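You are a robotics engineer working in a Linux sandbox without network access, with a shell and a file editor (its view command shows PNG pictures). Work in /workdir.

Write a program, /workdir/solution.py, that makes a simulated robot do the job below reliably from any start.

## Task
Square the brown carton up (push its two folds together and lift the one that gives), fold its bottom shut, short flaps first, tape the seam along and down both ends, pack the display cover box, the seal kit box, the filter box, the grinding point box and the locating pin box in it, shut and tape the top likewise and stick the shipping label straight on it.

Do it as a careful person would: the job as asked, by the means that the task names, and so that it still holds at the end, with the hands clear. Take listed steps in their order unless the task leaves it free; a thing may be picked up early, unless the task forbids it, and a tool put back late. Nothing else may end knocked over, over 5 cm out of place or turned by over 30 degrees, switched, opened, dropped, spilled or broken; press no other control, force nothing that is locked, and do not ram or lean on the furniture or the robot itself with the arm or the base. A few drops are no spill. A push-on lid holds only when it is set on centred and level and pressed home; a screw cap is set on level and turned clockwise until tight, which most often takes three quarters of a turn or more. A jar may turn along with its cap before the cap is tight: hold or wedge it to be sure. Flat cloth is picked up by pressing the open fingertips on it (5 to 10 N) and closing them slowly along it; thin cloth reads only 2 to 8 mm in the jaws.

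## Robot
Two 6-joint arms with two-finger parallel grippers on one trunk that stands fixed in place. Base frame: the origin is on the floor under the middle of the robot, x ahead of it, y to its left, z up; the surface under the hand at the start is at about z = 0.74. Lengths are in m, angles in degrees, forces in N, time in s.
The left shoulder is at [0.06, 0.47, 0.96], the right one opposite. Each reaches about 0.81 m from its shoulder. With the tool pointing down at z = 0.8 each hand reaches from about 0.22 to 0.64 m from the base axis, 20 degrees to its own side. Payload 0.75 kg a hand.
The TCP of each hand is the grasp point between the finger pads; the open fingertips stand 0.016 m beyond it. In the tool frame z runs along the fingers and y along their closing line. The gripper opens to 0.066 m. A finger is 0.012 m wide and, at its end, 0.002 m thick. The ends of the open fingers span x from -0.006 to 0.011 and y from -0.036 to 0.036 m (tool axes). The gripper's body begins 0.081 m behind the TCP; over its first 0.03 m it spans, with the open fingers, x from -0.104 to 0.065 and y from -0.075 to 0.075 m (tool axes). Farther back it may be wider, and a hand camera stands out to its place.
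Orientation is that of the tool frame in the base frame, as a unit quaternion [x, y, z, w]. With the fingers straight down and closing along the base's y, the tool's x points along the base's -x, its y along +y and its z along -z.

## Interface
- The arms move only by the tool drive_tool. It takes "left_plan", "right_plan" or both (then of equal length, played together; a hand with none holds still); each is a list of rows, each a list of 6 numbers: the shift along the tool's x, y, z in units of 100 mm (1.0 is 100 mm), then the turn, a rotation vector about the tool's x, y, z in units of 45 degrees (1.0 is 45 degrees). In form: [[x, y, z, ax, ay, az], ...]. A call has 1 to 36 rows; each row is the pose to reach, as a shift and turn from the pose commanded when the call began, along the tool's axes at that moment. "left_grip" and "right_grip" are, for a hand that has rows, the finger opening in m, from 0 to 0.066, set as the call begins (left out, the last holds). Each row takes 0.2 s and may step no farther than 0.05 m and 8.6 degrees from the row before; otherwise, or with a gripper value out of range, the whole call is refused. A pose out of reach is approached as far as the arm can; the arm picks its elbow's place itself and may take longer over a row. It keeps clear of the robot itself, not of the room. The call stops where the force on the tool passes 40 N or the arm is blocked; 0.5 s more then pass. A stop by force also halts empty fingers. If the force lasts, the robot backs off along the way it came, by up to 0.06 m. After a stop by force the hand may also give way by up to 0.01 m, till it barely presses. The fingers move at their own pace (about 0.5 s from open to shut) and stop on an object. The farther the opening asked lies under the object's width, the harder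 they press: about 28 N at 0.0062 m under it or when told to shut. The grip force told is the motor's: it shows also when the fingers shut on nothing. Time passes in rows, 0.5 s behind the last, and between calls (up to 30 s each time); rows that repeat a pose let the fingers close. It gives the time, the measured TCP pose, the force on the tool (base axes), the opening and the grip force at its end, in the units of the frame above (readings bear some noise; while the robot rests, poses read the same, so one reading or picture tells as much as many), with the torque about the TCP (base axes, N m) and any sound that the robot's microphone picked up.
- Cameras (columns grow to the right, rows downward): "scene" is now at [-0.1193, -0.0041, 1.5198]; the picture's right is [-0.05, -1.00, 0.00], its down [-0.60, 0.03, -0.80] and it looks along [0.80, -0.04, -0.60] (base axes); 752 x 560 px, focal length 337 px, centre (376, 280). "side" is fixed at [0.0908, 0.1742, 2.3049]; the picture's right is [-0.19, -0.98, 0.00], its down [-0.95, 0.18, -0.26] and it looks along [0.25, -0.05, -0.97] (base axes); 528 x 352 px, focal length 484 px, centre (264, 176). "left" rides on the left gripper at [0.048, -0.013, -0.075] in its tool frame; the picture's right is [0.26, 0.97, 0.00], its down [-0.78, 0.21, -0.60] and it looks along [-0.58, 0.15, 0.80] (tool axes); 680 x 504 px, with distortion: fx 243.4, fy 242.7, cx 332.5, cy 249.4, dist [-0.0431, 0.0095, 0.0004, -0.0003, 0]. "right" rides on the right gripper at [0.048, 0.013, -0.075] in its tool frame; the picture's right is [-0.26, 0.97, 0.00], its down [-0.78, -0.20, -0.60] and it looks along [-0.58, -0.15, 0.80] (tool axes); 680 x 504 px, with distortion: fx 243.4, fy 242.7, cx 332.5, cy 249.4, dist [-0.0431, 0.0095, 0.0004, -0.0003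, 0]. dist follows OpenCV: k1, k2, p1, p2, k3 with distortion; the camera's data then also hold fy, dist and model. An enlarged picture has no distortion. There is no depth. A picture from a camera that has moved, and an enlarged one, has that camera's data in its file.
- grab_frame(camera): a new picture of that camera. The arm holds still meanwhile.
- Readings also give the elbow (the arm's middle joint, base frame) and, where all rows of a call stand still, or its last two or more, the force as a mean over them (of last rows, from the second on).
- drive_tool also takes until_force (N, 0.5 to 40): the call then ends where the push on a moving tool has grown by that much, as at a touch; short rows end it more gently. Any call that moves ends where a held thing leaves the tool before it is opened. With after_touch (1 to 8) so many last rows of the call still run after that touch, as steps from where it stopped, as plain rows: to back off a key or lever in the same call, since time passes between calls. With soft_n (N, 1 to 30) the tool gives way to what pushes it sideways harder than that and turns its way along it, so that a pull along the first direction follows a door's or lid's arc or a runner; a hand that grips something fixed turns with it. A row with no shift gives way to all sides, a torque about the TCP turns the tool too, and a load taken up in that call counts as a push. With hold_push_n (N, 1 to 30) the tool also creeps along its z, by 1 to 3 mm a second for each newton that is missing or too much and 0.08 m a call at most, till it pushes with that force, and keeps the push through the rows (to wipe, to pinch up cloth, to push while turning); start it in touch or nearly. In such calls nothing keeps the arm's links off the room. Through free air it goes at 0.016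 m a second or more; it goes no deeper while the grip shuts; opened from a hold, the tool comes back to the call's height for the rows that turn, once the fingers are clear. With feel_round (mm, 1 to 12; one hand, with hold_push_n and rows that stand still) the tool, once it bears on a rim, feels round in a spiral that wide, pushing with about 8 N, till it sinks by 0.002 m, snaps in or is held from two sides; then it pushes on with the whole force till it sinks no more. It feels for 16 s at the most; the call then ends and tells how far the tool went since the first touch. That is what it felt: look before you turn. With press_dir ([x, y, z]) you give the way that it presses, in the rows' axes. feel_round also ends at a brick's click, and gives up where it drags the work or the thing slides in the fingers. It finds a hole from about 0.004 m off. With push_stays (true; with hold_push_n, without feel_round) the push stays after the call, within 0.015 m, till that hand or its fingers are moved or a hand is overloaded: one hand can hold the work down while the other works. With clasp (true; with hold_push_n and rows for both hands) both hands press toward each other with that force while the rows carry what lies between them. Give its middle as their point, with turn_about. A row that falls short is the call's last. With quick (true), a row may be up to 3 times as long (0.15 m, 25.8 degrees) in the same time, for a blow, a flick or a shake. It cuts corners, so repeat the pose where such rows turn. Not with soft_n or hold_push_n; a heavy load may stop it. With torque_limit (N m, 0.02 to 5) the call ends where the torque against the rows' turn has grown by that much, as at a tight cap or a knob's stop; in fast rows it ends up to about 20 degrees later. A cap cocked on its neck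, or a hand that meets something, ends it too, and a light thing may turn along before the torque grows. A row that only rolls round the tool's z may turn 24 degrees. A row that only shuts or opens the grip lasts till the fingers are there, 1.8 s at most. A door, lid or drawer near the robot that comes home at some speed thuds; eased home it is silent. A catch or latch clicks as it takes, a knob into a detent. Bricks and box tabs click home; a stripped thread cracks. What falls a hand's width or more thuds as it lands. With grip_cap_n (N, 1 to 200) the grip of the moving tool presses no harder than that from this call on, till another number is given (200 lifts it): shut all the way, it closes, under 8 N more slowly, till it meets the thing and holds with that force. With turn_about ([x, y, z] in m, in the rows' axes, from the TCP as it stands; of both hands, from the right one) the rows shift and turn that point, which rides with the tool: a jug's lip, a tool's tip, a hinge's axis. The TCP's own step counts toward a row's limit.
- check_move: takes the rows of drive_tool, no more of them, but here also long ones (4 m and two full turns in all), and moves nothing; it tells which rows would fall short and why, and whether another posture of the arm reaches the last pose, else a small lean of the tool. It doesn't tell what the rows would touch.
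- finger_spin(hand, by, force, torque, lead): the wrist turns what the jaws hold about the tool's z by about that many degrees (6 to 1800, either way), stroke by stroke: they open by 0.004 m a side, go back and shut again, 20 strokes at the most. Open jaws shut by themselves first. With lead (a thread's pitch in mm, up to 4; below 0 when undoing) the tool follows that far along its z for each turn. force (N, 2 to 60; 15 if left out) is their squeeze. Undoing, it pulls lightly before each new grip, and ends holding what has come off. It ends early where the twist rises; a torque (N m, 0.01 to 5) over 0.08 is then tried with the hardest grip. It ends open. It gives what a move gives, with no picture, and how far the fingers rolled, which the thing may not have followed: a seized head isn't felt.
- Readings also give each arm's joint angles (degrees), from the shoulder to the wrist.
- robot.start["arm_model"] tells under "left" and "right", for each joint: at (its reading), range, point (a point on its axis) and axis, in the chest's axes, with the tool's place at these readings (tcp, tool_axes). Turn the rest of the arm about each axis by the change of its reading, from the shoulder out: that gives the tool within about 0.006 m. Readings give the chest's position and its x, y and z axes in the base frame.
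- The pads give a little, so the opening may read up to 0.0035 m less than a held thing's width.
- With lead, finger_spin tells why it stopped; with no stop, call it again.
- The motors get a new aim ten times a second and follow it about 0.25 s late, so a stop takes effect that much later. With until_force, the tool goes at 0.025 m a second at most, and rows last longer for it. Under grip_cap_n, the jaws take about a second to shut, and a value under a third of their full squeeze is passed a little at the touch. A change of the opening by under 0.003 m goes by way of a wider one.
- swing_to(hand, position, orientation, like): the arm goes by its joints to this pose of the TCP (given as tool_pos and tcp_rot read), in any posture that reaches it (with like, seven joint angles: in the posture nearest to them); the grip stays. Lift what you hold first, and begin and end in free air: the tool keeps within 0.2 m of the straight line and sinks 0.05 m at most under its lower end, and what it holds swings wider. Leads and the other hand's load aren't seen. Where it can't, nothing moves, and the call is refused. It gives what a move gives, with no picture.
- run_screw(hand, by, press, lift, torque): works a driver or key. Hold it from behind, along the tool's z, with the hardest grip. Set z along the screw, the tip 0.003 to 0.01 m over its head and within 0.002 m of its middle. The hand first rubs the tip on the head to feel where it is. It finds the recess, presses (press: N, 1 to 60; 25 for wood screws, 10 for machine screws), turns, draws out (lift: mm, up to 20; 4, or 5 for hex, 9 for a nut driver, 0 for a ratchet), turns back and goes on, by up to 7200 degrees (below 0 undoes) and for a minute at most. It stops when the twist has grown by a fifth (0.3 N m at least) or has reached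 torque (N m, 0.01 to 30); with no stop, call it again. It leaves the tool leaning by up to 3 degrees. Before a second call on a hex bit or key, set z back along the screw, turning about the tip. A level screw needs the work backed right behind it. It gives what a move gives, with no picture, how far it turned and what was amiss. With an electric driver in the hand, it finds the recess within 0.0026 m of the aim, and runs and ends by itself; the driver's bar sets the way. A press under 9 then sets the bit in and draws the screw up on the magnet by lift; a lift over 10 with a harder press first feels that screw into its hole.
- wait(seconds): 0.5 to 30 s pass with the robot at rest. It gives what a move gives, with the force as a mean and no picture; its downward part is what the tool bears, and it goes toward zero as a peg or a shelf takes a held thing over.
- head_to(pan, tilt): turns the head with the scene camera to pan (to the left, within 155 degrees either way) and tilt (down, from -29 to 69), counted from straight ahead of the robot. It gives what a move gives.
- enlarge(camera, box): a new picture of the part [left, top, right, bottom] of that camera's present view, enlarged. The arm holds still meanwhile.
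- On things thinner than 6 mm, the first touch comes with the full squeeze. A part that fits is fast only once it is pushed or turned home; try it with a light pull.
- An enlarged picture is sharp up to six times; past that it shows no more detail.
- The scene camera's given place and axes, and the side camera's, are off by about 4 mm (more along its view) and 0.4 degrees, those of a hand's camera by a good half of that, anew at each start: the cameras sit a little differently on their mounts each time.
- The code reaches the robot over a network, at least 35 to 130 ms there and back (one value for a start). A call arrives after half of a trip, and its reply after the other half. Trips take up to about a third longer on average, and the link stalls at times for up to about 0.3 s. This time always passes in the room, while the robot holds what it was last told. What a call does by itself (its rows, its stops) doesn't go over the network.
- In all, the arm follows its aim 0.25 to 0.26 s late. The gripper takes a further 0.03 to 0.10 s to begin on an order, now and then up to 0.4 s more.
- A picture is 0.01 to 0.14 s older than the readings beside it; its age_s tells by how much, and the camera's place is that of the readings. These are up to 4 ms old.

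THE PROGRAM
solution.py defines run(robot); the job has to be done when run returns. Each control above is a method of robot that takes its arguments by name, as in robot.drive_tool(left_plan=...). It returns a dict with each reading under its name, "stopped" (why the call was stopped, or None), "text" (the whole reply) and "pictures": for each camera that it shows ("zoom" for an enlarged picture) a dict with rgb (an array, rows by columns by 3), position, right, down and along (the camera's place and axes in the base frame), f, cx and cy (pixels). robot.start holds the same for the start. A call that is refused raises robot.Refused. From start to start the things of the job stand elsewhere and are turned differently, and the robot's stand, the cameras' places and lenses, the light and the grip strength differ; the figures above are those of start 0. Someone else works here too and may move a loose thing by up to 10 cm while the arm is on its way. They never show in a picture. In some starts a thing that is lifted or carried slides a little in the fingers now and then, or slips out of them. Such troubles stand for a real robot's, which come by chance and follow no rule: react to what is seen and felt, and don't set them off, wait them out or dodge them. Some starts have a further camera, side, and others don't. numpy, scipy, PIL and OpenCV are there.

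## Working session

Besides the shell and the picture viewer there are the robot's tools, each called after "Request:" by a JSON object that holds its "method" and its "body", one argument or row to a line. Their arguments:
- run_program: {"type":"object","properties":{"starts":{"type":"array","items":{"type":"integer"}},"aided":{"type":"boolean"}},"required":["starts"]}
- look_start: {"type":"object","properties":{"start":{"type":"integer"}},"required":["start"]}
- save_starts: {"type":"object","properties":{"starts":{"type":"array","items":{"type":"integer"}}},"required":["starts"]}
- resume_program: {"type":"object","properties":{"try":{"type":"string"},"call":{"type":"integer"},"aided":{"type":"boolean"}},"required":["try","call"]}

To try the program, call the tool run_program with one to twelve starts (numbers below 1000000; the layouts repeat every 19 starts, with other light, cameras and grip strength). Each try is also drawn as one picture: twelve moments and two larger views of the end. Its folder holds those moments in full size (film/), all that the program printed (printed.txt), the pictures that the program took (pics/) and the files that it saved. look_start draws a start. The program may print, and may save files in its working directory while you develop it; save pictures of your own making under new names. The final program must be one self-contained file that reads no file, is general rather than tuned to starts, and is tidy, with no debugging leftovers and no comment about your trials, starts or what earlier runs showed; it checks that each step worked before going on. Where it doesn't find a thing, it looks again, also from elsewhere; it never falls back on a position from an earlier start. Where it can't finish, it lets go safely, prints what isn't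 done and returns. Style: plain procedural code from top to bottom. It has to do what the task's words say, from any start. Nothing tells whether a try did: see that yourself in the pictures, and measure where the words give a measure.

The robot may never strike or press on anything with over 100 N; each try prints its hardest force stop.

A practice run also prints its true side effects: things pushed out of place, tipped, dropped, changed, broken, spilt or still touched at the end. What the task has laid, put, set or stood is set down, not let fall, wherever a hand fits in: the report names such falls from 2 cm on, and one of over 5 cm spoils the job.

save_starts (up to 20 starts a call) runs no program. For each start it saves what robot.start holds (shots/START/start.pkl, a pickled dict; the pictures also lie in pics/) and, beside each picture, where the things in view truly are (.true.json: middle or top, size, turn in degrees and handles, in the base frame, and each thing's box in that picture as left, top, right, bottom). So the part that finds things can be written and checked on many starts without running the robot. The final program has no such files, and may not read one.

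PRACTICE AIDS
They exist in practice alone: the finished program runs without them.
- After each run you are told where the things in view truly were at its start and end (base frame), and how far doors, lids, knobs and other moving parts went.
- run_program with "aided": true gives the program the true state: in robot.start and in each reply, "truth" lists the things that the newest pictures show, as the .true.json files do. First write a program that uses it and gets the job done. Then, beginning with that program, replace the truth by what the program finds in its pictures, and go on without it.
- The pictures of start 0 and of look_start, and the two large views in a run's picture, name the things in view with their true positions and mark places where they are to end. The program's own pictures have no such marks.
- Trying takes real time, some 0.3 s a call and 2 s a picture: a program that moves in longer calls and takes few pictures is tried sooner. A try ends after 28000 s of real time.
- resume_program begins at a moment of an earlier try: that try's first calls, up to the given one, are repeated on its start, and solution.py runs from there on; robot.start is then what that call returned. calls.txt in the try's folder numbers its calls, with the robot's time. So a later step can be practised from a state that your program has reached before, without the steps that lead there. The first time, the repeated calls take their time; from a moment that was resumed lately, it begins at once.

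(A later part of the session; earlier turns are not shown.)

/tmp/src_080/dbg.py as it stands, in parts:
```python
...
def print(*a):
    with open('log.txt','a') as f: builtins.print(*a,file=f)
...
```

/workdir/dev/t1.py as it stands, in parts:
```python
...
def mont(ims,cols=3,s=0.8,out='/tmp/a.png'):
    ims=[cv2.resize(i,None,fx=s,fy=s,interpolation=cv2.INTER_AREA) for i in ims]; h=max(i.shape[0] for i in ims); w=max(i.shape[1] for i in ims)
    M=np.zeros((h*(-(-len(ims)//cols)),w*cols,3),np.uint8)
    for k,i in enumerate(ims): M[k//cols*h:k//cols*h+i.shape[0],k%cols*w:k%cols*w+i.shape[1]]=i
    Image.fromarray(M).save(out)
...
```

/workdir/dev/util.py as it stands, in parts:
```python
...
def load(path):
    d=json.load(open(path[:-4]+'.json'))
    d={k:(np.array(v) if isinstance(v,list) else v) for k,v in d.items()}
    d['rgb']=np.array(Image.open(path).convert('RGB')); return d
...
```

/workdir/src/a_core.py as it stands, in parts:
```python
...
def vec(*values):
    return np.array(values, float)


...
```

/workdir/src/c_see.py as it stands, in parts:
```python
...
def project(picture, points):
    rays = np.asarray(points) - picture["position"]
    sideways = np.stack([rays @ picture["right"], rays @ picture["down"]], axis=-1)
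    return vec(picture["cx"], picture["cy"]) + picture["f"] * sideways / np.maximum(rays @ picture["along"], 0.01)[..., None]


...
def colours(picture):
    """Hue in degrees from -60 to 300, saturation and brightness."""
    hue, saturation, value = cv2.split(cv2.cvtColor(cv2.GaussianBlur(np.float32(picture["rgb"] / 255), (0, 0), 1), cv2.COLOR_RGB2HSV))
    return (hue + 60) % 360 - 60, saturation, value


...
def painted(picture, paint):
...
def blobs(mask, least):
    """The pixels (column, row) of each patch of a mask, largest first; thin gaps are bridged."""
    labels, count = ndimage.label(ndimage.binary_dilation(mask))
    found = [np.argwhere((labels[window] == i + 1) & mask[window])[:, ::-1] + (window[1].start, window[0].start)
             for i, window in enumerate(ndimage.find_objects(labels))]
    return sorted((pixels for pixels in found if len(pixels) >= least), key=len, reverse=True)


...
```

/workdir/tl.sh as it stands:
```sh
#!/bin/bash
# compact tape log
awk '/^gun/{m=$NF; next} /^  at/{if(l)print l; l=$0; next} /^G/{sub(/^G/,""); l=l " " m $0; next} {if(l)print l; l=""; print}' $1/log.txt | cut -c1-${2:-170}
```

Request:
{"method": "run_program", "body": {
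  "starts": [7,9,10,11],
  "aided": true
}}

```text
start 7: the program ran to its end; ended at 837 s after 607 calls; force stops 0; side effects: pk carton right is still touched; picture: runs/082_start7/film.png
truly, at the start (base frame, m): brown carton middle [0.371, 0.109, 0.742], turned -76.0 degrees; display cover box middle [0.329, 0.358, 0.752], turned 135.0 degrees; brown carton inside top [0.327, 0.098, 0.818], turned -76.0 degrees; seal kit box middle [0.508, 0.529, 0.752], turned 23.0 degrees; filter box middle [0.439, 0.35, 0.758], turned -18.0 degrees; grinding point box middle [0.332, 0.599, 0.751], turned -13.0 degrees; locating pin box middle [0.335, -0.425, 0.754], turned 119.0 degrees; shipping label middle [0.614, 0.334, 0.815], turned -80.0 degrees; brown carton front bottom flap middle [0.284, 0.087, 0.742], turned to 0.0 degrees (shut 90.0, open 0.0); brown carton back bottom flap middle [0.321, -0.058, 0.751], turned to 0.0 degrees (shut 90.0, open 0.0); brown carton left bottom flap middle [0.28, 0.122, 0.748], turned to 0.0 degrees (shut 90.0, open 0.0); brown carton back wall middle [0.407, -0.037, 0.751], turned to 178.0 degrees (shut 90.0, open 0.0); brown carton left wall middle [0.362, 0.143, 0.748], turned to 2.0 degrees (shut 90.0, open 0.0); brown carton front top flap middle [0.457, 0.13, 0.742], turned to 0.0 degrees (shut 90.0, open 0.0); brown carton back top flap middle [0.493, -0.015, 0.751], turned to 0.0 degrees (shut 90.0, open 0.0); brown carton left top flap middle [0.444, 0.164, 0.748], turned to 0.0 degrees (shut 90.0, open 0.0)
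truly, at the end (base frame, m): brown carton middle [0.274, -0.042, 0.792], turned 154.0 degrees; display cover box middle [0.307, 0.028, 0.755], turned 66.0 degrees; brown carton inside top [0.308, 0.027, 0.748], turned 154.0 degrees; seal kit box middle [0.375, 0.013, 0.76], turned -24.0 degrees; filter box middle [0.322, 0.061, 0.785], turned -114.0 degrees; grinding point box middle [0.25, 0.072, 0.758], turned -115.0 degrees; locating pin box middle [0.295, -0.001, 0.781], turned 158.0 degrees; shipping label middle [0.614, 0.334, 0.815], turned -80.0 degrees; red tape gun middle [0.453, -0.273, 0.769], turned 9.0 degrees; label feeder middle [0.639, 0.338, 0.777], turned -80.0 degrees
truly, parts that move: brown carton front bottom flap turns from 90 (shut) to 0 (open) degrees: 0 at the start, -1.2 to 90.4 on the way, 90 at the end; brown carton back bottom flap turns from 90 (shut) to 0 (open) degrees: 0 at the start, 0 to 90.4 on the way, 90 at the end; brown carton left bottom flap turns from 90 (shut) to 0 (open) degrees: 0 at the start, 0 to 148.4 on the way, 89.7 at the end; brown carton back wall turns from 90 (shut) to 0 (open) degrees: 178 at the start, 45 to 178 on the way, 91.7 at the end; brown carton left wall turns from 90 (shut) to 0 (open) degrees: 2 at the start, 2 to 135 on the way, 88.3 at the end; brown carton front top flap turns from 90 (shut) to 0 (open) degrees: 0 at the start, -117.3 to 90.4 on the way, 29.5 at the end; brown carton back top flap turns from 90 (shut) to 0 (open) degrees: 0 at the start, -117.5 to 90.4 on the way, 43.1 at the end; brown carton left top flap turns from 90 (shut) to 0 (open) degrees: 0 at the start, 0 to 150.8 on the way, 91.6 at the end

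start 9: the program ran to its end; ended at 291 s after 205 calls; force stops 0; side effects: none; picture: runs/082_start9/film.png
truly, at the start (base frame, m): brown carton middle [0.365, 0.125, 0.742], turned -90.0 degrees; display cover box middle [0.272, 0.505, 0.752], turned -140.0 degrees; brown carton inside top [0.32, 0.125, 0.818], turned -90.0 degrees; seal kit box middle [0.482, 0.479, 0.752], turned 111.0 degrees; filter box middle [0.377, 0.296, 0.758], turned -62.0 degrees; grinding point box middle [0.383, 0.47, 0.751], turned 166.0 degrees; locating pin box middle [0.348, -0.465, 0.754], turned 28.0 degrees; shipping label middle [0.5, 0.37, 0.815], turned -90.0 degrees; brown carton back bottom flap middle [0.276, -0.025, 0.751], turned to 0.0 degrees (shut 90.0, open 0.0); brown carton back wall middle [0.365, -0.025, 0.751], turned to 178.0 degrees (shut 90.0, open 0.0); brown carton front bottom flap middle [0.276, 0.125, 0.742], turned to 0.0 degrees (shut 90.0, open 0.0); label feeder middle [0.526, 0.37, 0.777], turned -90.0 degrees; brown carton left bottom flap middle [0.28, 0.16, 0.748], turned to 0.0 degrees (shut 90.0, open 0.0); brown carton back top flap middle [0.454, -0.025, 0.751], turned to 0.0 degrees (shut 90.0, open 0.0); brown carton left wall middle [0.365, 0.16, 0.748], turned to 2.0 degrees (shut 90.0, open 0.0); brown carton front top flap middle [0.454, 0.125, 0.742], turned to 0.0 degrees (shut 90.0, open 0.0)
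truly, at the end (base frame, m): brown carton middle [0.35, -0.099, 0.866], turned -24.0 degrees; display cover box middle [0.272, 0.505, 0.752], turned -140.0 degrees; brown carton inside top [0.381, -0.029, 0.911], turned -24.0 degrees; seal kit box middle [0.482, 0.479, 0.752], turned 111.0 degrees; filter box middle [0.377, 0.296, 0.758], turned -62.0 degrees; grinding point box middle [0.383, 0.47, 0.751], turned 166.0 degrees; locating pin box middle [0.348, -0.465, 0.754], turned 28.0 degrees; shipping label middle [0.5, 0.37, 0.815], turned -90.0 degrees; label feeder middle [0.526, 0.37, 0.777], turned -90.0 degrees; red tape gun middle [0.39, -0.278, 0.769], turned 10.0 degrees
truly, parts that move: brown carton back bottom flap turns from 90 (shut) to 0 (open) degrees: 0 at the start, 0 to 88 on the way, 46.7 at the end; brown carton back wall turns from 90 (shut) to 0 (open) degrees: 178 at the start, 45 to 178 on the way, 92.6 at the end; brown carton front bottom flap turns from 90 (shut) to 0 (open) degrees: 0 at the start, -13.6 to 1.5 on the way, -0.6 at the end; brown carton left bottom flap turns from 90 (shut) to 0 (open) degrees: 0 at the start, 0 to 148.5 on the way, 89.5 at the end; brown carton back top flap turns from 90 (shut) to 0 (open) degrees: 0 at the start, 0 to 1 on the way, 1 at the end; brown carton left wall turns from 90 (shut) to 0 (open) degrees: 2 at the start, 2 to 135 on the way, 87.4 at the end; brown carton front top flap turns from 90 (shut) to 0 (open) degrees: 0 at the start, -3.4 to 5.4 on the way, 1 at the end; brown carton left top flap turns from 90 (shut) to 0 (open) degrees: 0 at the start, 0 to 0 on the way, -0 at the end

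start 10: the program ran to its end; ended at 71 s after 75 calls; force stops 0; side effects: none; picture: runs/082_start10/film.png
truly, at the start (base frame, m): brown carton middle [0.452, 0.093, 0.742], turned -97.0 degrees; display cover box middle [0.434, 0.333, 0.752], turned -156.0 degrees; brown carton inside top [0.408, 0.098, 0.818], turned -97.0 degrees; seal kit box middle [0.307, 0.432, 0.752], turned -101.0 degrees; filter box middle [0.448, 0.479, 0.758], turned -98.0 degrees; grinding point box middle [0.291, 0.316, 0.751], turned 115.0 degrees; locating pin box middle [0.354, -0.518, 0.754], turned -25.0 degrees; shipping label middle [0.603, 0.327, 0.815], turned -106.0 degrees; brown carton back bottom flap middle [0.345, -0.045, 0.751], turned to 0.0 degrees (shut 90.0, open 0.0); brown carton back wall middle [0.433, -0.056, 0.751], turned to 178.0 degrees (shut 90.0, open 0.0); brown carton front bottom flap middle [0.364, 0.104, 0.742], turned to 0.0 degrees (shut 90.0, open 0.0); brown carton left bottom flap middle [0.372, 0.138, 0.748], turned to 0.0 degrees (shut 90.0, open 0.0); brown carton left wall middle [0.456, 0.127, 0.748], turned to 2.0 degrees (shut 90.0, open 0.0); brown carton back top flap middle [0.521, -0.067, 0.751], turned to 0.0 degrees (shut 90.0, open 0.0); brown carton front top flap middle [0.54, 0.081, 0.742], turned to 0.0 degrees (shut 90.0, open 0.0); brown carton left top flap middle [0.541, 0.117, 0.748], turned to 0.0 degrees (shut 90.0, open 0.0)
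truly, at the end (base frame, m): brown carton middle [0.452, 0.093, 0.742], turned -97.0 degrees; display cover box middle [0.434, 0.333, 0.752], turned -156.0 degrees; brown carton inside top [0.408, 0.098, 0.818], turned -97.0 degrees; seal kit box middle [0.307, 0.432, 0.752], turned -101.0 degrees; filter box middle [0.448, 0.479, 0.758], turned -98.0 degrees; grinding point box middle [0.291, 0.316, 0.751], turned 115.0 degrees; locating pin box middle [0.354, -0.518, 0.754], turned -25.0 degrees; shipping label middle [0.603, 0.327, 0.815], turned -106.0 degrees; red tape gun middle [0.451, -0.341, 0.769], turned 11.0 degrees; label feeder middle [0.628, 0.32, 0.777], turned -106.0 degrees
truly, parts that move: brown carton back bottom flap turns from 90 (shut) to 0 (open) degrees: 0 at the start, 0 to 0 on the way, 0 at the end; brown carton back wall turns from 90 (shut) to 0 (open) degrees: 178 at the start, 178 to 178 on the way, 178 at the end; brown carton front bottom flap turns from 90 (shut) to 0 (open) degrees: 0 at the start, 0 to 0 on the way, 0 at the end; brown carton left bottom flap turns from 90 (shut) to 0 (open) degrees: 0 at the start, 0 to 0 on the way, 0 at the end; brown carton left wall turns from 90 (shut) to 0 (open) degrees: 2 at the start, 2 to 2 on the way, 2 at the end; brown carton back top flap turns from 90 (shut) to 0 (open) degrees: 0 at the start, 0 to 0 on the way, 0 at the end; brown carton front top flap turns from 90 (shut) to 0 (open) degrees: 0 at the start, 0 to 0 on the way, 0 at the end; brown carton left top flap turns from 90 (shut) to 0 (open) degrees: 0 at the start, 0 to 0 on the way, 0 at the end

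start 11: the program ran to its end; ended at 826 s after 592 calls; force stops 0; side effects: none; picture: runs/082_start11/film.png
truly, at the start (base frame, m): brown carton middle [0.39, 0.129, 0.742], turned -109.0 degrees; display cover box middle [0.257, 0.438, 0.752], turned -25.0 degrees; brown carton inside top [0.348, 0.144, 0.818], turned -109.0 degrees; seal kit box middle [0.412, 0.317, 0.752], turned -158.0 degrees; filter box middle [0.385, 0.464, 0.758], turned 51.0 degrees; grinding point box middle [0.244, 0.567, 0.751], turned 132.0 degrees; locating pin box middle [0.292, -0.447, 0.754], turned -122.0 degrees; shipping label middle [0.5, 0.37, 0.815], turned -90.0 degrees; brown carton back bottom flap middle [0.257, 0.017, 0.751], turned to 0.0 degrees (shut 90.0, open 0.0); brown carton back wall middle [0.341, -0.012, 0.751], turned to 178.0 degrees (shut 90.0, open 0.0); brown carton back top flap middle [0.424, -0.042, 0.751], turned to 0.0 degrees (shut 90.0, open 0.0); brown carton front bottom flap middle [0.306, 0.159, 0.742], turned to 0.0 degrees (shut 90.0, open 0.0); brown carton left bottom flap middle [0.322, 0.191, 0.748], turned to 0.0 degrees (shut 90.0, open 0.0); label feeder middle [0.526, 0.37, 0.777], turned -90.0 degrees; brown carton left wall middle [0.402, 0.162, 0.748], turned to 2.0 degrees (shut 90.0, open 0.0); brown carton front top flap middle [0.474, 0.1, 0.742], turned to 0.0 degrees (shut 90.0, open 0.0)
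truly, at the end (base frame, m): brown carton middle [0.362, -0.052, 0.792], turned 158.0 degrees; display cover box middle [0.397, 0.026, 0.755], turned -111.0 degrees; seal kit box middle [0.459, 0.011, 0.76], turned 158.0 degrees; filter box middle [0.405, 0.05, 0.785], turned 68.0 degrees; grinding point box middle [0.335, 0.057, 0.758], turned 68.0 degrees; locating pin box middle [0.379, -0.011, 0.781], turned -21.0 degrees; shipping label middle [0.406, 0.048, 0.845], turned -112.0 degrees; label feeder middle [0.526, 0.37, 0.777], turned -90.0 degrees; red tape gun middle [0.399, -0.274, 0.769], turned 11.0 degrees
truly, parts that move: brown carton back bottom flap turns from 90 (shut) to 0 (open) degrees: 0 at the start, 0 to 90.6 on the way, 90 at the end; brown carton back wall turns from 90 (shut) to 0 (open) degrees: 178 at the start, 45 to 178 on the way, 90.5 at the end; brown carton back top flap turns from 90 (shut) to 0 (open) degrees: 0 at the start, -113.7 to 90.6 on the way, 90.5 at the end; brown carton front bottom flap turns from 90 (shut) to 0 (open) degrees: 0 at the start, -0.1 to 90.7 on the way, 90 at the end; brown carton left bottom flap turns from 90 (shut) to 0 (open) degrees: 0 at the start, 0 to 148.7 on the way, 89.7 at the end; brown carton left wall turns from 90 (shut) to 0 (open) degrees: 2 at the start, 2 to 135 on the way, 89.5 at the end; brown carton front top flap turns from 90 (shut) to 0 (open) degrees: 0 at the start, -117.5 to 90.7 on the way, 90.4 at the end; brown carton left top flap turns from 90 (shut) to 0 (open) degrees: 0 at the start, 0 to 150.6 on the way, 92.3 at the end
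```

```bash
cd /workdir; for s in 7 9 10 11; do echo "== $s"; grep -E "^MARK (find|squar|shutting|taping|packing|label)|TAPED|FAILED|near wall|Stopped|^STOP|REFUSED|LABEL|LANDED|asides" runs/082_start$s/log.txt | cut -c1-100; done; tail -25 runs/082_start10/log.txt | cut -c1-150
```

```text
== 7
asides [0.0004 0.0014 0.0005]
asides [-0.0007 -0.0002 -0.0008]
MARK finding the things 68 t 61.6
MARK squaring up 94 t 107.4
MARK shutting the bottom 139 t 192.1
near wall -0.04 True
TAPED True
MARK taping the bottom 233 t 306.0
MARK packing 341 t 460.5
MARK shutting the top 368 t 516.0
STOP 377 drive_tool stopped in row 10 (right hand): the held thing left the tool; the commanded pose
STRIP FAILED
TAPED False
STRIP FAILED
TAPED False
STRIP FAILED
TAPED False
STRIP FAILED
TAPED False
Stopped: the tape does not hold. Not done: taping the top, labelling.
== 9
asides [-0.0014 -0.0005 -0.001 ]
asides [-0.0014 -0.0009 -0.0013]
MARK finding the things 68 t 63.6
MARK squaring up 95 t 112.3
Stopped: the long flaps do not go down. Not done: shutting the bottom, taping the bottom, packing, s
== 10
asides [0.0021 0.0017 0.0021]
asides [0.0009 0.0008 0.0005]
Stopped: the seal kit box is not to be seen. Not done: finding the things, squaring up, shutting the
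== 11
asides [0.0022 0.0026 0.0024]
asides [0.0007 0.0013 0.0007]
MARK finding the things 69 t 61.4
MARK squaring up 190 t 240.6
MARK shutting the bottom 236 t 326.8
near wall -0.04 True
TAPED True
MARK taping the bottom 331 t 441.6
MARK packing 443 t 603.1
MARK shutting the top 471 t 658.9
near wall -0.04 True
TAPED True
MARK taping the top 560 t 768.7
LABEL [ 0.002 -0.001 -0.844] 178.92138937878727
MARK labelling 592 t 826.0
calib 18 {'left': array([ 1.8541,  0.324 , -0.6989, -4.1467,  0.0266, -0.    ]), 'right': array([ 0.4267,  0.0802, -0.1404, -0.4487, -0.705 , -0.    ]
asides [0.0021 0.0017 0.0021]
asides [0.0009 0.0008 0.0005]
block white [  0.6574   0.3668 163.6937] 0.28
block white [ 0.4365  0.3349 24.1764] 0.62
Stopped: the seal kit box is not to be seen. Not done: finding the things, squaring up, shutting the bottom, taping the bottom, packing, shutting the 
```

```bash
cd /workdir; sed -n '/MARK stood/,$p' runs/082_start9/log.txt | grep -v SHORT | cut -c1-170
```

```text
MARK stood 106 t 132.1
155 l tip [0.374 0.087 0.875] err [-4. -5. -2.] rot [-0.2 -0.1 -0.6] F [-4. -1.  1.] w 0.0 q [48. 28. 83.  6. 63. 45.]
155 r tip [ 0.374 -0.085  0.876] err [-4.  7. -1.] rot [ 0.1 -0.4  0.5] F [-4.  0.  3.] w 0.0 q [48. 29. 82.  6. 63. 45.]
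 C=([0.302, 0.0, 0.866], -90.0, 90) bbf=0.0 bw=90.5 lbf=148.2 ltf=-0.0 lw=89.5 rbf=148.4 rtf=-0.0 rw=89.5
match [  0.3801   0.0008 -89.4777  -1.1102  88.024   89.1974  -0.1694  -2.5144] 0.243
MARK short 120 t 166.8
yawed r tip [ 0.345 -0.098  0.953] err [-2.  1. -1.] rot [0.2 0.2 0.6] F [-6. -5.  0.] w 0.0023 q [45. 27. 71. 14. 88. 68.]
match [  0.3824  -0.0297 -24.1518  -1.8535  87.4964  88.091    2.5667  -2.0382] 0.23
90 l tip [0.402 0.    0.914] err [ 8.  5. -9.] rot [0.7 0.  1. ] F [ 3. -1.  6.] w 0.0 q [40. 35. 75. 48. 58.  4.]
90 r tip [ 0.371 -0.059  0.916] err [ 0. -5. -6.] rot [-0.5  0.4  0.1] F [-2. -5.  9.] w 0.0 q [37. 25. 93. 52. 57. -6.]
 C=([0.377, -0.054, 0.866], -24.0, 90) Fbf=1.3 Ftf=-3.4 bbf=88.0 bw=91.7 lbf=90.1 lw=88.3 rbf=90.0 rw=88.3
match [  0.3928  -0.0047 -35.0102   9.9996  89.996   89.9982  89.8958  90.0073] 0.062
match [  0.3922  -0.0047 -30.9099   9.9998  83.4201  83.2638  39.6298  -0.5754] 0.071
match [  0.4059   0.0279 -14.4025  -3.6246  84.0041  85.3126  44.0371  -3.8885] 0.194
yawed r tip [ 0.348 -0.1    0.954] err [-2. -0. -0.] rot [ 0.1 -0.1  0. ] F [8. 7. 1.] w 0.0023 q [45. 27. 71. 14. 88. 69.]
90 l tip [ 0.396 -0.001  0.913] err [  3.   4. -10.] rot [ 0.8 -0.2 -0.1] F [ 2. -1.  5.] w 0.0 q [41. 35. 76. 48. 58.  3.]
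90 r tip [ 0.367 -0.062  0.911] err [ -3.  -7. -11.] rot [-1.4  0.6  0.3] F [2. 0. 3.] w 0.0 q [37. 25. 93. 51. 56. -6.]
 C=([0.377, -0.057, 0.866], -21.0, 90) Fbf=1.5 Ftf=-0.2 bbf=87.9 bw=92.2 lbf=89.8 lw=87.8 rbf=89.7 rw=87.8
match [  0.3881  -0.0047 -35.0752   9.9996  90.0083  89.9838  90.0284  89.9696] 0.059
match [  0.3873  -0.0047 -30.9621   9.9994  84.3223  81.7347  41.1539   0.9366] 0.063
match [  0.4014   0.0289 -14.7152  -3.8963  86.4054  85.8969  46.1287  -3.8898] 0.187
yawed r tip [ 0.35  -0.1    0.953] err [-0. -1. -1.] rot [-0.1  0.2  0.2] F [ 8.  8. -0.] w 0.0023 q [45. 27. 70. 14. 88. 68.]
90 l tip [ 0.392 -0.002  0.913] err [ -1.   3. -10.] rot [ 0.4  0.4 -0.4] F [ 2. -2.  6.] w 0.0 q [41. 35. 76. 49. 58.  3.]
90 r tip [ 0.369 -0.058  0.909] err [ -1.  -3. -13.] rot [-1.3  0.6  0.3] F [-0. -2.  2.] w 0.0 q [37. 25. 93. 51. 56. -6.]
 C=([0.377, -0.052, 0.866], -20.0, 90) Fbf=1.5 Ftf=-0.7 bbf=85.7 bw=92.5 lbf=89.6 lw=87.5 rbf=89.6 rw=87.5
match [  0.3794  -0.0054 -35.238   10.      89.9882  89.9778  89.9251  90.1827] 0.052
match [  0.3766  -0.0047 -32.132    9.9969  80.1937  64.7235  41.69    -1.8704] 0.052
match [  0.3984   0.0325 -12.0554  -2.9135  84.8888  85.2286  46.3081  -3.321 ] 0.196
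yawed r tip [ 0.351 -0.1    0.955] err [ 1. -1.  1.] rot [ 0.2 -0.   0.1] F [7. 8. 1.] w 0.0023 q [45. 27. 70. 14. 88. 68.]
Stopped: the long flaps do not go down. Not done: shutting the bottom, taping the bottom, packing, shutting the top, taping the top, labelling.
```

```bash
cd /workdir; for r in runs/08[02]_start*; do echo -n "$r: "; grep -A2 -m1 "^90 l" $r/log.txt | tail -1 | cut -c1-130; done; grep -n "" runs/082_start9/calls.txt | sed -n 120,140p | cut -c1-60 | tr '\n' ';'; cat dev/z.py
```

```text
runs/080_start19:  C=([0.351, -0.093, 0.866], -25.0, 90) Fbf=90.3 bbf=90.3 btf=0.5 bw=91.7 lbf=90.1 lw=88.3 rbf=90.1 rw=88.3
runs/080_start20:  C=([0.39, -0.1, 0.866], -27.0, 90) Fbf=88.2 Ftf=2.5 bbf=90.3 btf=0.1 bw=90.7 lbf=90.5 lw=89.3 rbf=90.0
runs/080_start22:  C=([0.348, -0.091, 0.866], -23.0, 90) Fbf=90.1 Ftf=-0.1 bbf=90.3 bw=91.3 lbf=90.0 lw=88.7 rbf=90.1 rw=88.7
runs/080_start23:  C=([0.36, -0.091, 0.866], -26.0, 90) Fbf=89.5 Ftf=1.2 bbf=90.3 btf=0.1 bw=91.7 lbf=90.1 lw=88.3 rbf=90.0
runs/080_start24:  C=([0.349, -0.099, 0.866], -28.0, 90) Fbf=86.6 Ftf=2.4 bbf=90.3 btf=-0.2 bw=91.5 lbf=90.1 lw=88.5 rbf=90.0
runs/080_start25:  C=([0.376, -0.059, 0.866], -28.0, 90) Fbf=1.5 Ftf=-2.1 bbf=90.3 bw=92.5 lbf=90.0 lw=87.5 rbf=90.0 rw=87.5
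runs/080_start27:  C=([0.357, -0.097, 0.866], -24.0, 90) Fbf=85.5 Ftf=1.1 bbf=88.4 btf=0.7 bw=91.4 lbf=90.0 ltf=-0.0 lw=88.6
runs/080_start31:  C=([0.35, -0.1, 0.866], -29.0, 90) Fbf=90.3 Ftf=2.1 bbf=90.3 btf=0.0 bw=91.9 lbf=90.1 lw=88.1 rbf=90.1
runs/082_start10: runs/082_start11:  C=([0.358, -0.093, 0.866], -24.0, 90) Fbf=90.1 Ftf=1.5 bbf=90.3 btf=1.7 bw=91.2 lbf=90.2 lw=88.8 rbf=90.0
runs/082_start7:  C=([0.35, -0.096, 0.866], -22.0, 90) Fbf=90.3 bbf=90.3 btf=2.5 bw=91.8 lbf=90.1 lw=88.2 rbf=90.0 rw=88.2
runs/082_start9:  C=([0.377, -0.054, 0.866], -24.0, 90) Fbf=1.3 Ftf=-3.4 bbf=88.0 bw=91.7 lbf=90.1 lw=88.3 rbf=90.0 rw=88.3
120:120 166.9 s enlarge;121:121 170.3 s swing_to;122:122 171.6 s drive_tool;123:123 172.6 s drive_tool;124:124 176.4 s drive_tool;125:125 177.2 s drive_tool;126:126 179.2 s drive_tool;127:127 180.4 s drive_tool;128:128 180.5 s enlarge;129:129 182.7 s swing_to;130:130 184.4 s swing_to;131:131 185.6 s drive_tool;132:132 186.4 s drive_tool;133:133 189.5 s drive_tool;134:134 189.6 s enlarge;135:135 190.6 s drive_tool;136:136 193.0 s drive_tool;137:137 195.1 s drive_tool;138:138 197.1 s drive_tool;139:139 198.8 s swing_to;140:140 198.9 s enlarge;# z.py run cols scale n1 n2 ... : the enlarged pictures of those calls (or the next ones)
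import sys; exec(open('/workdir/dev/t1.py').read())
d='/workdir/runs/'+sys.argv[1]
en=[int(l.split()[0]) for l in open(d+'/calls.txt') if l.split()[-1]=='enlarge']
Zs=dict(zip(en,sorted(glob.glob(d+'/pics/*_zoom.png'),key=lambda f:int(f.split('/')[-1].split('_')[0]))))
ims=[]
for a in sys.argv[4:]:
    n=min(k for k in en if k>=int(a)); f=d+'/s%04d.jpg'%n
    import os
    im=cv2.imread(f)[:,:,::-1].copy() if os.path.exists(f) else np.array(Image.open(Zs[n]).convert('RGB'))
    cv2.putText(im,str(n),(5,30),0,1,(255,255,255),2); ims.append(im)
mont(ims,int(sys.argv[2]),float(sys.argv[3]))
```

```bash
cd /workdir; python3 - <<'EOF'
exec(open('/workdir/dev/t1.py').read())
ims=[]
for run,ns in (('082_start9',(120,128,134)),('082_start7',(119,127,133))):
    d='/workdir/runs/'+run
    en=[int(l.split()[0]) for l in open(d+'/calls.txt') if l.split()[-1]=='enlarge']
    Zs=dict(zip(en,sorted(glob.glob(d+'/pics/*_zoom.png'),key=lambda f:int(f.split('/')[-1].split('_')[0]))))
    for a in ns:
        n=min(k for k in en if k>=a); ims.append(np.array(Image.open(Zs[n]).convert('RGB'))[40:480,90:660])
mont(ims,3,1.0)
EOF
```

```text
(no output)
```

View /tmp/a.png

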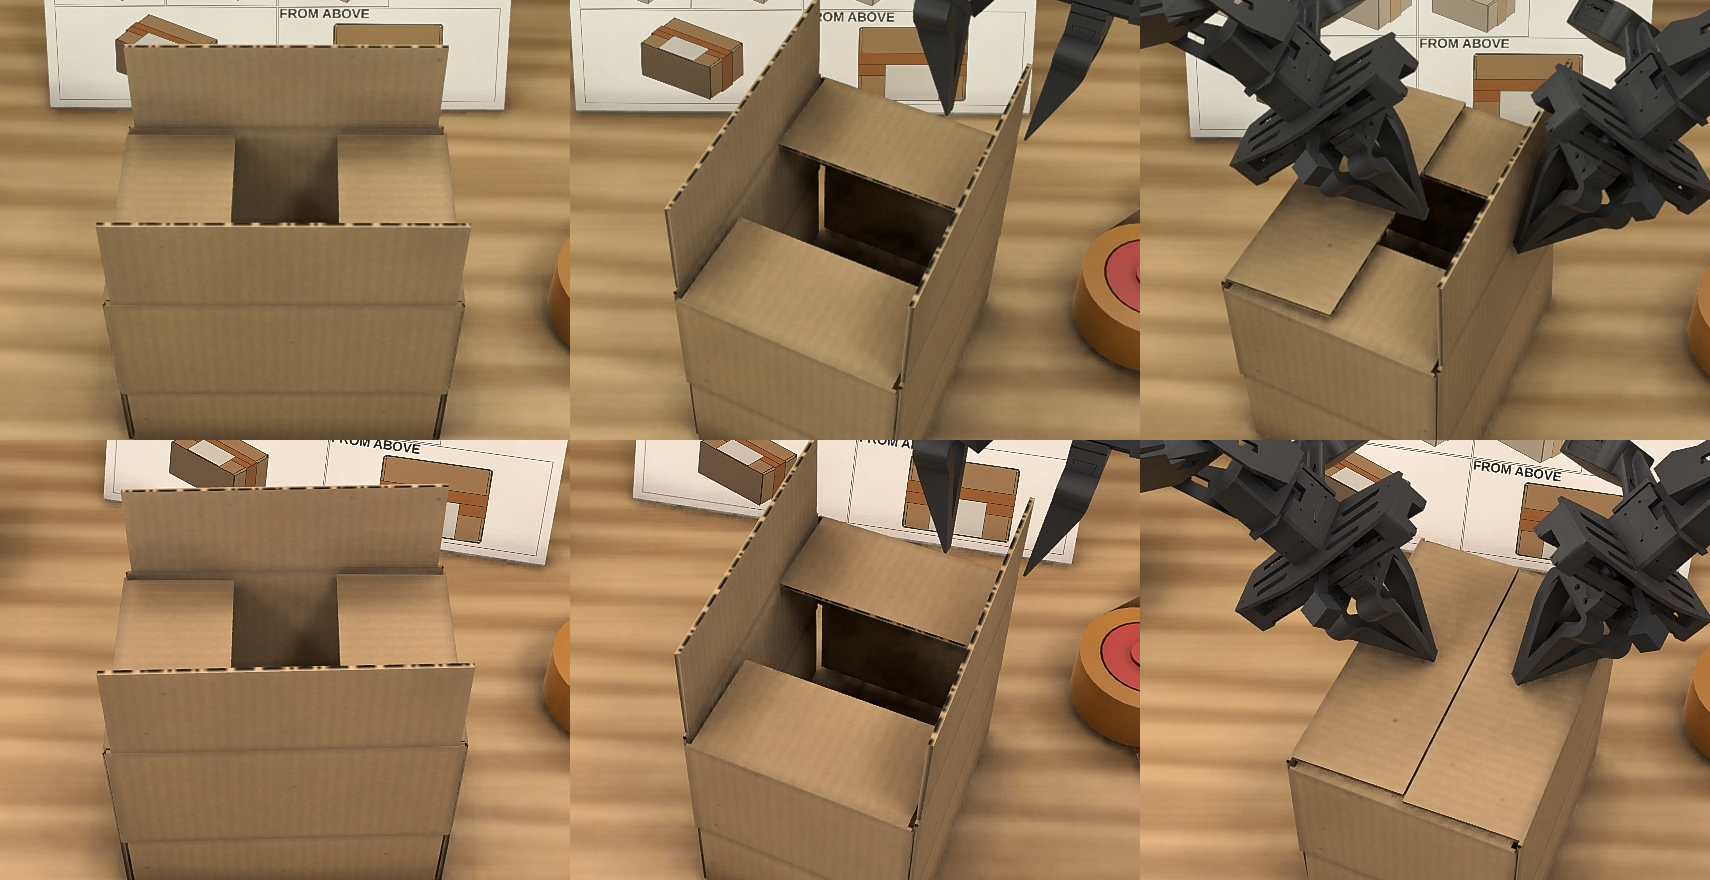

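```bash
cd /workdir; ./tl.sh runs/082_start7 150 | sed -n '/MARK shutting the top/,$p' | grep -v SHORT | head -75; sed -n '/MARK finding/,/MARK squaring/p' runs/082_start11/log.txt | grep -v "^touch\|^slots\| l tip" | cut -c1-100
```

```text
MARK shutting the top 368 t 516.0
 C=([0.358, -0.062, 0.792], 159.0, 90) Ftf=90.4 bbf=90.0 btf=90.4 bw=91.3 ltf=92.6 rbf=89.7 rtf=91.7 rw=88.7
match [-0.0028  0.0013  0.      0.      0.      5.1823] 0.473
hub off [0.002 0.12 ]
STOP 377 drive_tool stopped in row 10 (right hand): the held thing left the tool; the commanded pose is now the measured one
match [-0.0031  0.0015  0.      0.      0.      5.7157] 0.478
hub off [0.002 0.119]
MARK gun 391 t 554.0
 0.36 h -155 -0 19 r85 y-1 n-4 | -152 -8 23 r85 y-4 n-4 | tw-2 dr47 0.4 s -166 -9 19 r82 y-3 n-5 | -154 -9 23 r85 y-5 n-4 | tw-6 dr48
  at -145 -27 -> -146 -27  0.36 h -145 -1 -27 r87 y-0 n-2 | -132 -3 -22 r90 y0 n-2 | tw-6 dr48
  at -126 -27 -> -109 -26 rip 0.38 h -129 -4 -30 r82 y-2 n-2 | -117 -5 -25 r85 y-2 n-1 | tw-12 dr47
  at -126 -27 -> -119 -26  0.39 h -121 -1 -26 r87 y-1 n-2 | -109 2 -21 r90 y-5 n-1 | tw-13 dr47
  at -126 -34 -> -119 -33  0.39 h -120 -1 -33 r87 y-0 n-2 | -108 -2 -28 r91 y-1 n-1 | tw-13 dr47
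  at -126 -40 -> -118 -39  0.39 h -119 -2 -39 r88 y-1 n-2 | -107 -1 -33 r91 y-3 n-1 | tw-14 dr47
  at -126 -46 -> -117 -43 rip 0.4 h -117 -2 -43 r88 y-0 n-2 | -106 0 -37 r91 y-3 n-1 | tw-14 dr46
  at -126 -27 -> -116 -28 rip
  at -126 -5 -> -116 -8 rip 0.38 h -116 -0 -8 r88 y0 n-2 | -104 -0 -2 r92 y-1 n-1 | tw-14 dr46
  at -126 -2 -> -119 1  0.38 h -114 -5 1 r87 y0 n-3 | -101 -5 7 r91 y-0 n-2 | tw-13 dr47
  at -126 13 -> -119 14  0.37 h -110 -3 16 r88 y0 n-3 | -99 -1 20 r92 y-1 n-2 | tw-11 dr48
  at -104 16 -> -109 19  0.39 h -109 -0 19 r85 y0 n-3 | -96 2 24 r88 y-1 n-1 | tw-11 dr48 0.38 s -109 0 20 r84 y1 n-2 | -94 2 24 r89 y-1 n-1 | tw-11 d
  at -94 12 -> -111 6  0.38 h -111 9 6 r80 y1 n-1 | -98 6 8 r84 y3 n-1 | tw-11 dr47
  at -70 12 -> -99 7  0.39 h -110 14 8 r70 y-0 n-1 | -97 13 8 r74 y-1 n-0 | tw-14 dr47
  at -45 12 -> -94 7  0.38 h -103 22 8 r69 y-0 n1 | -90 21 9 r73 y-1 n1 | tw-17 dr46
  at -103 8 -> -113 10 
  at -103 100 -> -101 101 
STRIP FAILED
   425 heard: snap
match [  0.3667   0.0086 -24.5323   2.3521  89.8847  90.0214  89.2786  89.25  ] 0.243
TAPED False
MARK taped 426 t 591.1
match [-0.0025  0.0014  0.      0.      0.      5.0735] 0.471
hub off [0.002 0.12 ]
MARK gun 441 t 623.7
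 0.38 h -154 1 21 r88 y-1 n-4 | -152 -7 25 r88 y-4 n-4 | tw-2 dr47 0.42 s -167 -9 20 r84 y-3 n-5 | -152 -7 25 r88 y-4 n-4 | tw-6 dr48
  at -145 -27 -> -142 -26  0.37 h -141 -2 -26 r90 y-0 n-2 | -127 -2 -20 r94 y-1 n-2 | tw-6 dr48
  at -126 -27 -> -115 -27 rip 0.37 h -130 -1 -30 r86 y-1 n-2 | -116 1 -24 r90 y-4 n-1 | tw-10 dr47
  at -126 -27 -> -118 -28  0.37 h -127 2 -30 r88 y-2 n-1 | -113 0 -23 r92 y-2 n-1 | tw-13 dr46
  at -126 -34 -> -121 -36  0.38 h -122 3 -37 r90 y-0 n-1 | -108 4 -29 r95 y-2 n-0 | tw-14 dr46
  at -126 -40 -> -120 -41  0.38 h -120 0 -42 r91 y0 n-2 | -106 1 -34 r95 y-1 n-1 | tw-14 dr46
  at -126 -46 -> -120 -44 rip 0.38 h -120 -1 -44 r91 y0 n-2 | -106 -0 -36 r95 y0 n-1 | tw-14 dr46
  at -126 -27 -> -94 -29 
  at -126 -5 -> -93 -5  0.39 h -87 -5 -4 r95 y-0 n-2 | -75 -5 4 r99 y-0 n-1 | tw-13 dr46
  at -126 -2 -> -111 -2  0.38 h -102 -7 -1 r92 y1 n-3 | -90 -3 6 r96 y-2 n-2 | tw-10 dr47
  at -126 13 -> -117 13  0.37 h -114 -0 13 r90 y0 n-2 | -101 0 21 r94 y-1 n-1 | tw-9 dr47
  at -104 16 -> -100 16  0.37 h -100 -0 16 r89 y0 n-2 | -87 0 23 r92 y0 n-1 | tw-9 dr47 0.39 s -103 -1 16 r88 y0 n-2 | -87 -0 23 r92 y0 n-1 | tw-9 dr4
  at -94 12 -> -93 -10  0.38 h -93 12 -10 r85 y-0 n0 | -75 9 -4 r90 y2 n1 | tw-9 dr48
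  at -70 12 -> -88 -8  0.38 h -92 16 -7 r74 y1 n1 | -74 17 -4 r78 y-1 n2 | tw-10 dr47
  at -45 12 -> -78 -7  0.38 h -88 20 -6 r70 y0 n1 | -70 19 -5 r75 y-0 n2 | tw-12 dr47
  at -113 -6 -> -115 -6 
   475 heard: snap
  at -113 100 -> -114 100 snap
STRIP FAILED
match [  0.3441   0.0038 -27.0753   9.6719  89.9981  90.0056  90.541   90.9495] 0.083
match [  0.3161   0.0198 -27.3461   0.5815  89.9636  90.0477  89.9148  90.6459] 0.173
match [  0.3432   0.0058 -27.1253   8.816   90.0205  89.9638  90.1351  90.395 ] 0.088
match [  0.3159   0.0208 -27.2073   0.265   89.9524  90.0115  90.0446  90.3678] 0.179
match [  0.3442   0.0025 -27.1007  10.      89.9602  89.9656  90.8301  90.8928] 0.126
match [  0.3159   0.0185 -27.789    0.179   89.9924  90.003   90.3341  90.4987] 0.191
TAPED False
MARK taped 488 t 669.3
match [-0.0029  0.0015  0.      0.      0.      5.2356] 0.475
hub off [0.001 0.119]
MARK gun 503 t 701.7
 0.38 h -155 1 23 r88 y-1 n-4 | -152 -7 27 r88 y-3 n-4 | tw-2 dr47 0.39 s -165 -9 22 r85 y-2 n-5 | -152 -7 27 r88 y-3 n-4 | tw-5 dr48
  at -145 -27 -> -141 -24  0.38 h -141 -2 -25 r90 y0 n-2 | -129 -3 -18 r94 y1 n-2 | tw-5 dr48
  at -126 -27 -> -112 -26  0.39 h -123 -2 -29 r88 y-1 n-2 | -111 4 -23 r91 y-6 n-1 | tw-8 dr48
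  at -126 -27 -> -113 -28  0.38 h -123 0 -30 r88 y-1 n-1 | -110 1 -24 r91 y-2 n-1 | tw-11 dr47
  at -126 -34 -> -120 -34  0.39 h -123 1 -34 r90 y-1 n-2 | -110 2 -27 r93 y-1 n-1 | tw-12 dr47
  at -126 -40 -> -121 -40  0.39 h -122 2 -40 r90 y-1 n-1 | -110 1 -33 r94 y-1 n-1 | tw-13 dr46
  at -126 -46 -> -122 -48  0.38 h -122 4 -48 r91 y-1 n-1 | -112 5 -41 r94 y-1 n-0 | tw-14 dr46
  at -126 -52 -> -122 -54  0.37 h -123 4 -54 r91 y-1 n-1 | -112 4 -47 r94 y1 n0 | tw-15 dr45
  at -126 -27 -> -123 -29 
  at -126 -5 -> -123 -7  0.37 h -122 3 -6 r91 y-0 n-1 | -111 3 2 r94 y1 n-1 | tw-16 dr45
  at -126 -2 -> -119 3  0.36 h -115 -2 3 r90 y0 n-2 | -104 1 11 r94 y-2 n-1 | tw-15 dr44
  at -126 13 -> -118 12  0.37 h -108 -1 14 r92 y2 n-2 | -97 1 22 r95 y1 n-1 | tw-11 dr45
MARK finding the things 69 t 61.4
 C=([0.39, 0.129, 0.742], -109.0, 0)
match [   0.3894    0.1245 -109.7154] 0.205
stance (np.float64(27.85040912992017), (-0.03, (30, -15)))
table r tip [ 0.278 -0.105  0.748] err [2. 3. 5.] rot [ 0.5  0.1 -0.2] F [ -7. -10.  16.] w 0.031 q 
rise 0.001123120597284845
hinge r tip [ 0.278 -0.102  0.757] err [1. 1. 2.] rot [ 0.1 -0.3  0. ] F [-2. -4.  0.] w 0.0299 q [ 
pinch r tip [ 0.279 -0.101  0.758] err [2. 2. 3.] rot [ 0.3 -0.2  0. ] F [-3. -8. -3.] w 0.0319 q [ 
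12 17
14 37
match [   0.3767    0.0978 -105.2643] 0.194
stance (np.float64(9.92194724152368), (-0.015, (30, -10)))
table r tip [ 0.294 -0.147  0.747] err [-1. -0.  4.] rot [0.1 0.  0. ] F [ -7. -10.  20.] w 0.0307 q
rise -0.0017147477564115243
hinge r tip [ 0.296 -0.141  0.753] err [-0.  1.  1.] rot [0.2 0.  0. ] F [ 3.  3. -5.] w 0.0299 q [ 
pinch r tip [ 0.296 -0.141  0.754] err [-0.  1.  1.] rot [ 0.5 -0.2  0.2] F [-3. -8. -2.] w 0.0319 q
12 -1
14 0
17 0
26 1
36 48
match [   0.3848    0.1272 -104.2855] 0.207
stance (np.float64(13.500000053510796), (-0.015, (30, -10)))
table r tip [ 0.307 -0.117  0.747] err [-1.  1.  4.] rot [0.1 0.2 0.3] F [-6. -9. 15.] w 0.0307 q [ 
rise -0.0037290153313737813
hinge r tip [ 0.309 -0.114  0.75 ] err [ 0. -0. -1.] rot [ 0.  -0.3 -0.3] F [ 2.  1. -4.] w 0.0302 q
pinch r tip [ 0.31  -0.114  0.75 ] err [1. 0. 0.] rot [-0.1 -0.4 -0. ] F [ -4. -11.  -2.] w 0.0319 q
12 -1
14 0
17 1
26 0
36 0
match [   0.3847    0.1252 -104.2163] 0.208
stance (np.float64(13.08975263468135), (-0.015, (30, -10)))
table r tip [ 0.307 -0.12   0.748] err [-1.  1.  4.] rot [0.4 0.4 0. ] F [ -8. -11.  18.] w 0.031 q 
rise -0.0021678954438867767
hinge r tip [ 0.31  -0.116  0.753] err [1. 1. 1.] rot [-0.1 -0.2  0.1] F [ 0. -2. -4.] w 0.0304 q [ 
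pinch r tip [ 0.311 -0.115  0.754] err [2. 2. 2.] rot [ 0.  -0.3 -0.1] F [-1. -9. -3.] w 0.0322 q [ 
12 -1
14 0
17 0
26 0
36 -1
match [   0.3825    0.1219 -103.6366] 0.212
stance (np.float64(10.102801837962483), (-0.015, (30, -10)))
table r tip [ 0.305 -0.125  0.747] err [-3. -1.  4.] rot [0.  0.4 0. ] F [ -7. -12.  19.] w 0.0313 q
rise -0.0011512226438092994
hinge r tip [ 0.307 -0.122  0.751] err [-2. -2. -2.] rot [-0.7  0.1 -0.2] F [ 4.  2. -5.] w 0.0304 q
pinch r tip [ 0.307 -0.121  0.753] err [-2. -0.  0.] rot [-0.3  0.2 -0.3] F [-2. -9. -4.] w 0.0322 q
12 -1
14 0
17 0
26 0
36 -1
match [   0.3832    0.1173 -102.6394] 0.212
stance (np.float64(8.759572341397288), (-0.015, (30, -10)))
table r tip [ 0.311 -0.13   0.748] err [-3.  0.  4.] rot [0.2 0.4 0.2] F [-6. -8. 17.] w 0.0307 q [ 
rise 0.00026034481946704134
hinge r tip [ 0.313 -0.125  0.754] err [-1.  1. -0.] rot [ 0.4 -0.2  0. ] F [ 4.  4. -4.] w 0.0304 q
pinch r tip [ 0.313 -0.125  0.755] err [-1.  1.  1.] rot [ 0.4 -0.1  0.2] F [ -2. -10.  -4.] w 0.032
12 -1
14 0
17 3
26 7
36 15
82 r tip [ 0.359 -0.116  0.902] err [-6.  7.  2.] rot [0.5 0.3 0.5] F [-5. -4.  4.] w 0.0299 q [ 39.
133 r tip [ 0.373 -0.009  0.859] err [ 8. -9. -2.] rot [-0.6  0.1 -0.7] F [-5. -6.  5.] w 0.0296 q [
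 C=([0.388, -0.014, 0.742], -89.0, 0) Fbf=0.1 Ftf=0.1 bbf=0.3 btf=0.3 bw=45.0 rbf=-0.0 rtf=0.0 rw=13
88 r tip [ 0.364 -0.105  0.902] err [-1.  2.  1.] rot [0.5 0.1 0. ] F [5. 5. 1.] w 0.0296 q [ 40.  1
 C=([0.387, -0.018, 0.742], -89.0, 0) Fbf=0.1 bbf=0.3 btf=0.3 bw=84.7 lbf=0.1 lw=95.3 rbf=-0.0 rw=95
match [  0.3833  -0.0222 -89.0148  92.2119] 0.277
 C=([0.387, -0.018, 0.742], -89.0, 0) bbf=0.3 bw=87.8 lbf=0.1 ltf=0.0 lw=92.2 rbf=-0.0 rtf=0.0 rw=92
MARK squaring up 190 t 240.6
```

```bash
cd /workdir; ls runs/082_start10/pics | tail -14; python3 - <<'EOF'
exec(open('/workdir/dev/t1.py').read())
fs=sorted(glob.glob('/workdir/runs/082_start10/pics/*_scene.png'))
print(fs)
p=load(fs[-3] if len(fs)>3 else fs[-1])
ims=[]
for f in fs[-3:]:
    p=load(f); u=project(p,vec(0.307,0.432,0.76)).astype(int); ims.append(cv2.resize(p['rgb'][max(u[1]-70,0):u[1]+70,max(u[0]-90,0):u[0]+90],None,fx=3,fy=3)); h,s,v=colours(p); print(h[u[1]-4:u[1]+5:2,u[0]-4:u[0]+5:2].round(),s[u[1],u[0]],v[u[1],u[0]])
    print([len(b) for b in blobs(ndimage.binary_opening(painted(p,'green')),30)])
mont(ims,3,1)
EOF
```

```text
072_zoom.json
072_zoom.png
073_scene.json
073_scene.png
075_scene.json
075_scene.png
076_scene.json
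076_scene.png
078_scene.json
078_scene.png
079_scene.json
079_scene.png
081_scene.json
081_scene.png
['/workdir/runs/082_start10/pics/000_scene.png', '/workdir/runs/082_start10/pics/005_scene.png', '/workdir/runs/082_start10/pics/069_scene.png', '/workdir/runs/082_start10/pics/070_scene.png', '/workdir/runs/082_start10/pics/073_scene.png', '/workdir/runs/082_start10/pics/075_scene.png', '/workdir/runs/082_start10/pics/076_scene.png', '/workdir/runs/082_start10/pics/078_scene.png', '/workdir/runs/082_start10/pics/079_scene.png', '/workdir/runs/082_start10/pics/081_scene.png']
[[118. 122. 122. 123. 127.]
 [122. 123. 120. 121. 127.]
 [117. 114. 106. 105. 116.]
 [ 80.  73.  61.  71. 111.]
 [ 58.  65.  76.  94. 122.]] 0.15954229 0.7237107
[6329, 857, 697, 228, 131, 100, 37, 32]
[[119. 122. 121. 122. 126.]
 [123. 122. 119. 121. 127.]
 [120. 114. 107. 107. 118.]
 [ 82.  71.  59.  74. 114.]
 [ 52.  64.  75.  96. 124.]] 0.15889043 0.7219914
[5636, 980, 576, 373, 307, 234, 103, 36]
[[114. 120. 121. 120. 123.]
 [122. 125. 121. 120. 123.]
 [109. 114. 113. 118. 126.]
 [ 60.  71.  82. 109. 128.]
 [ 77.  72.  78. 115. 129.]] 0.241442 0.64422697
[10209, 162, 93, 63]
```

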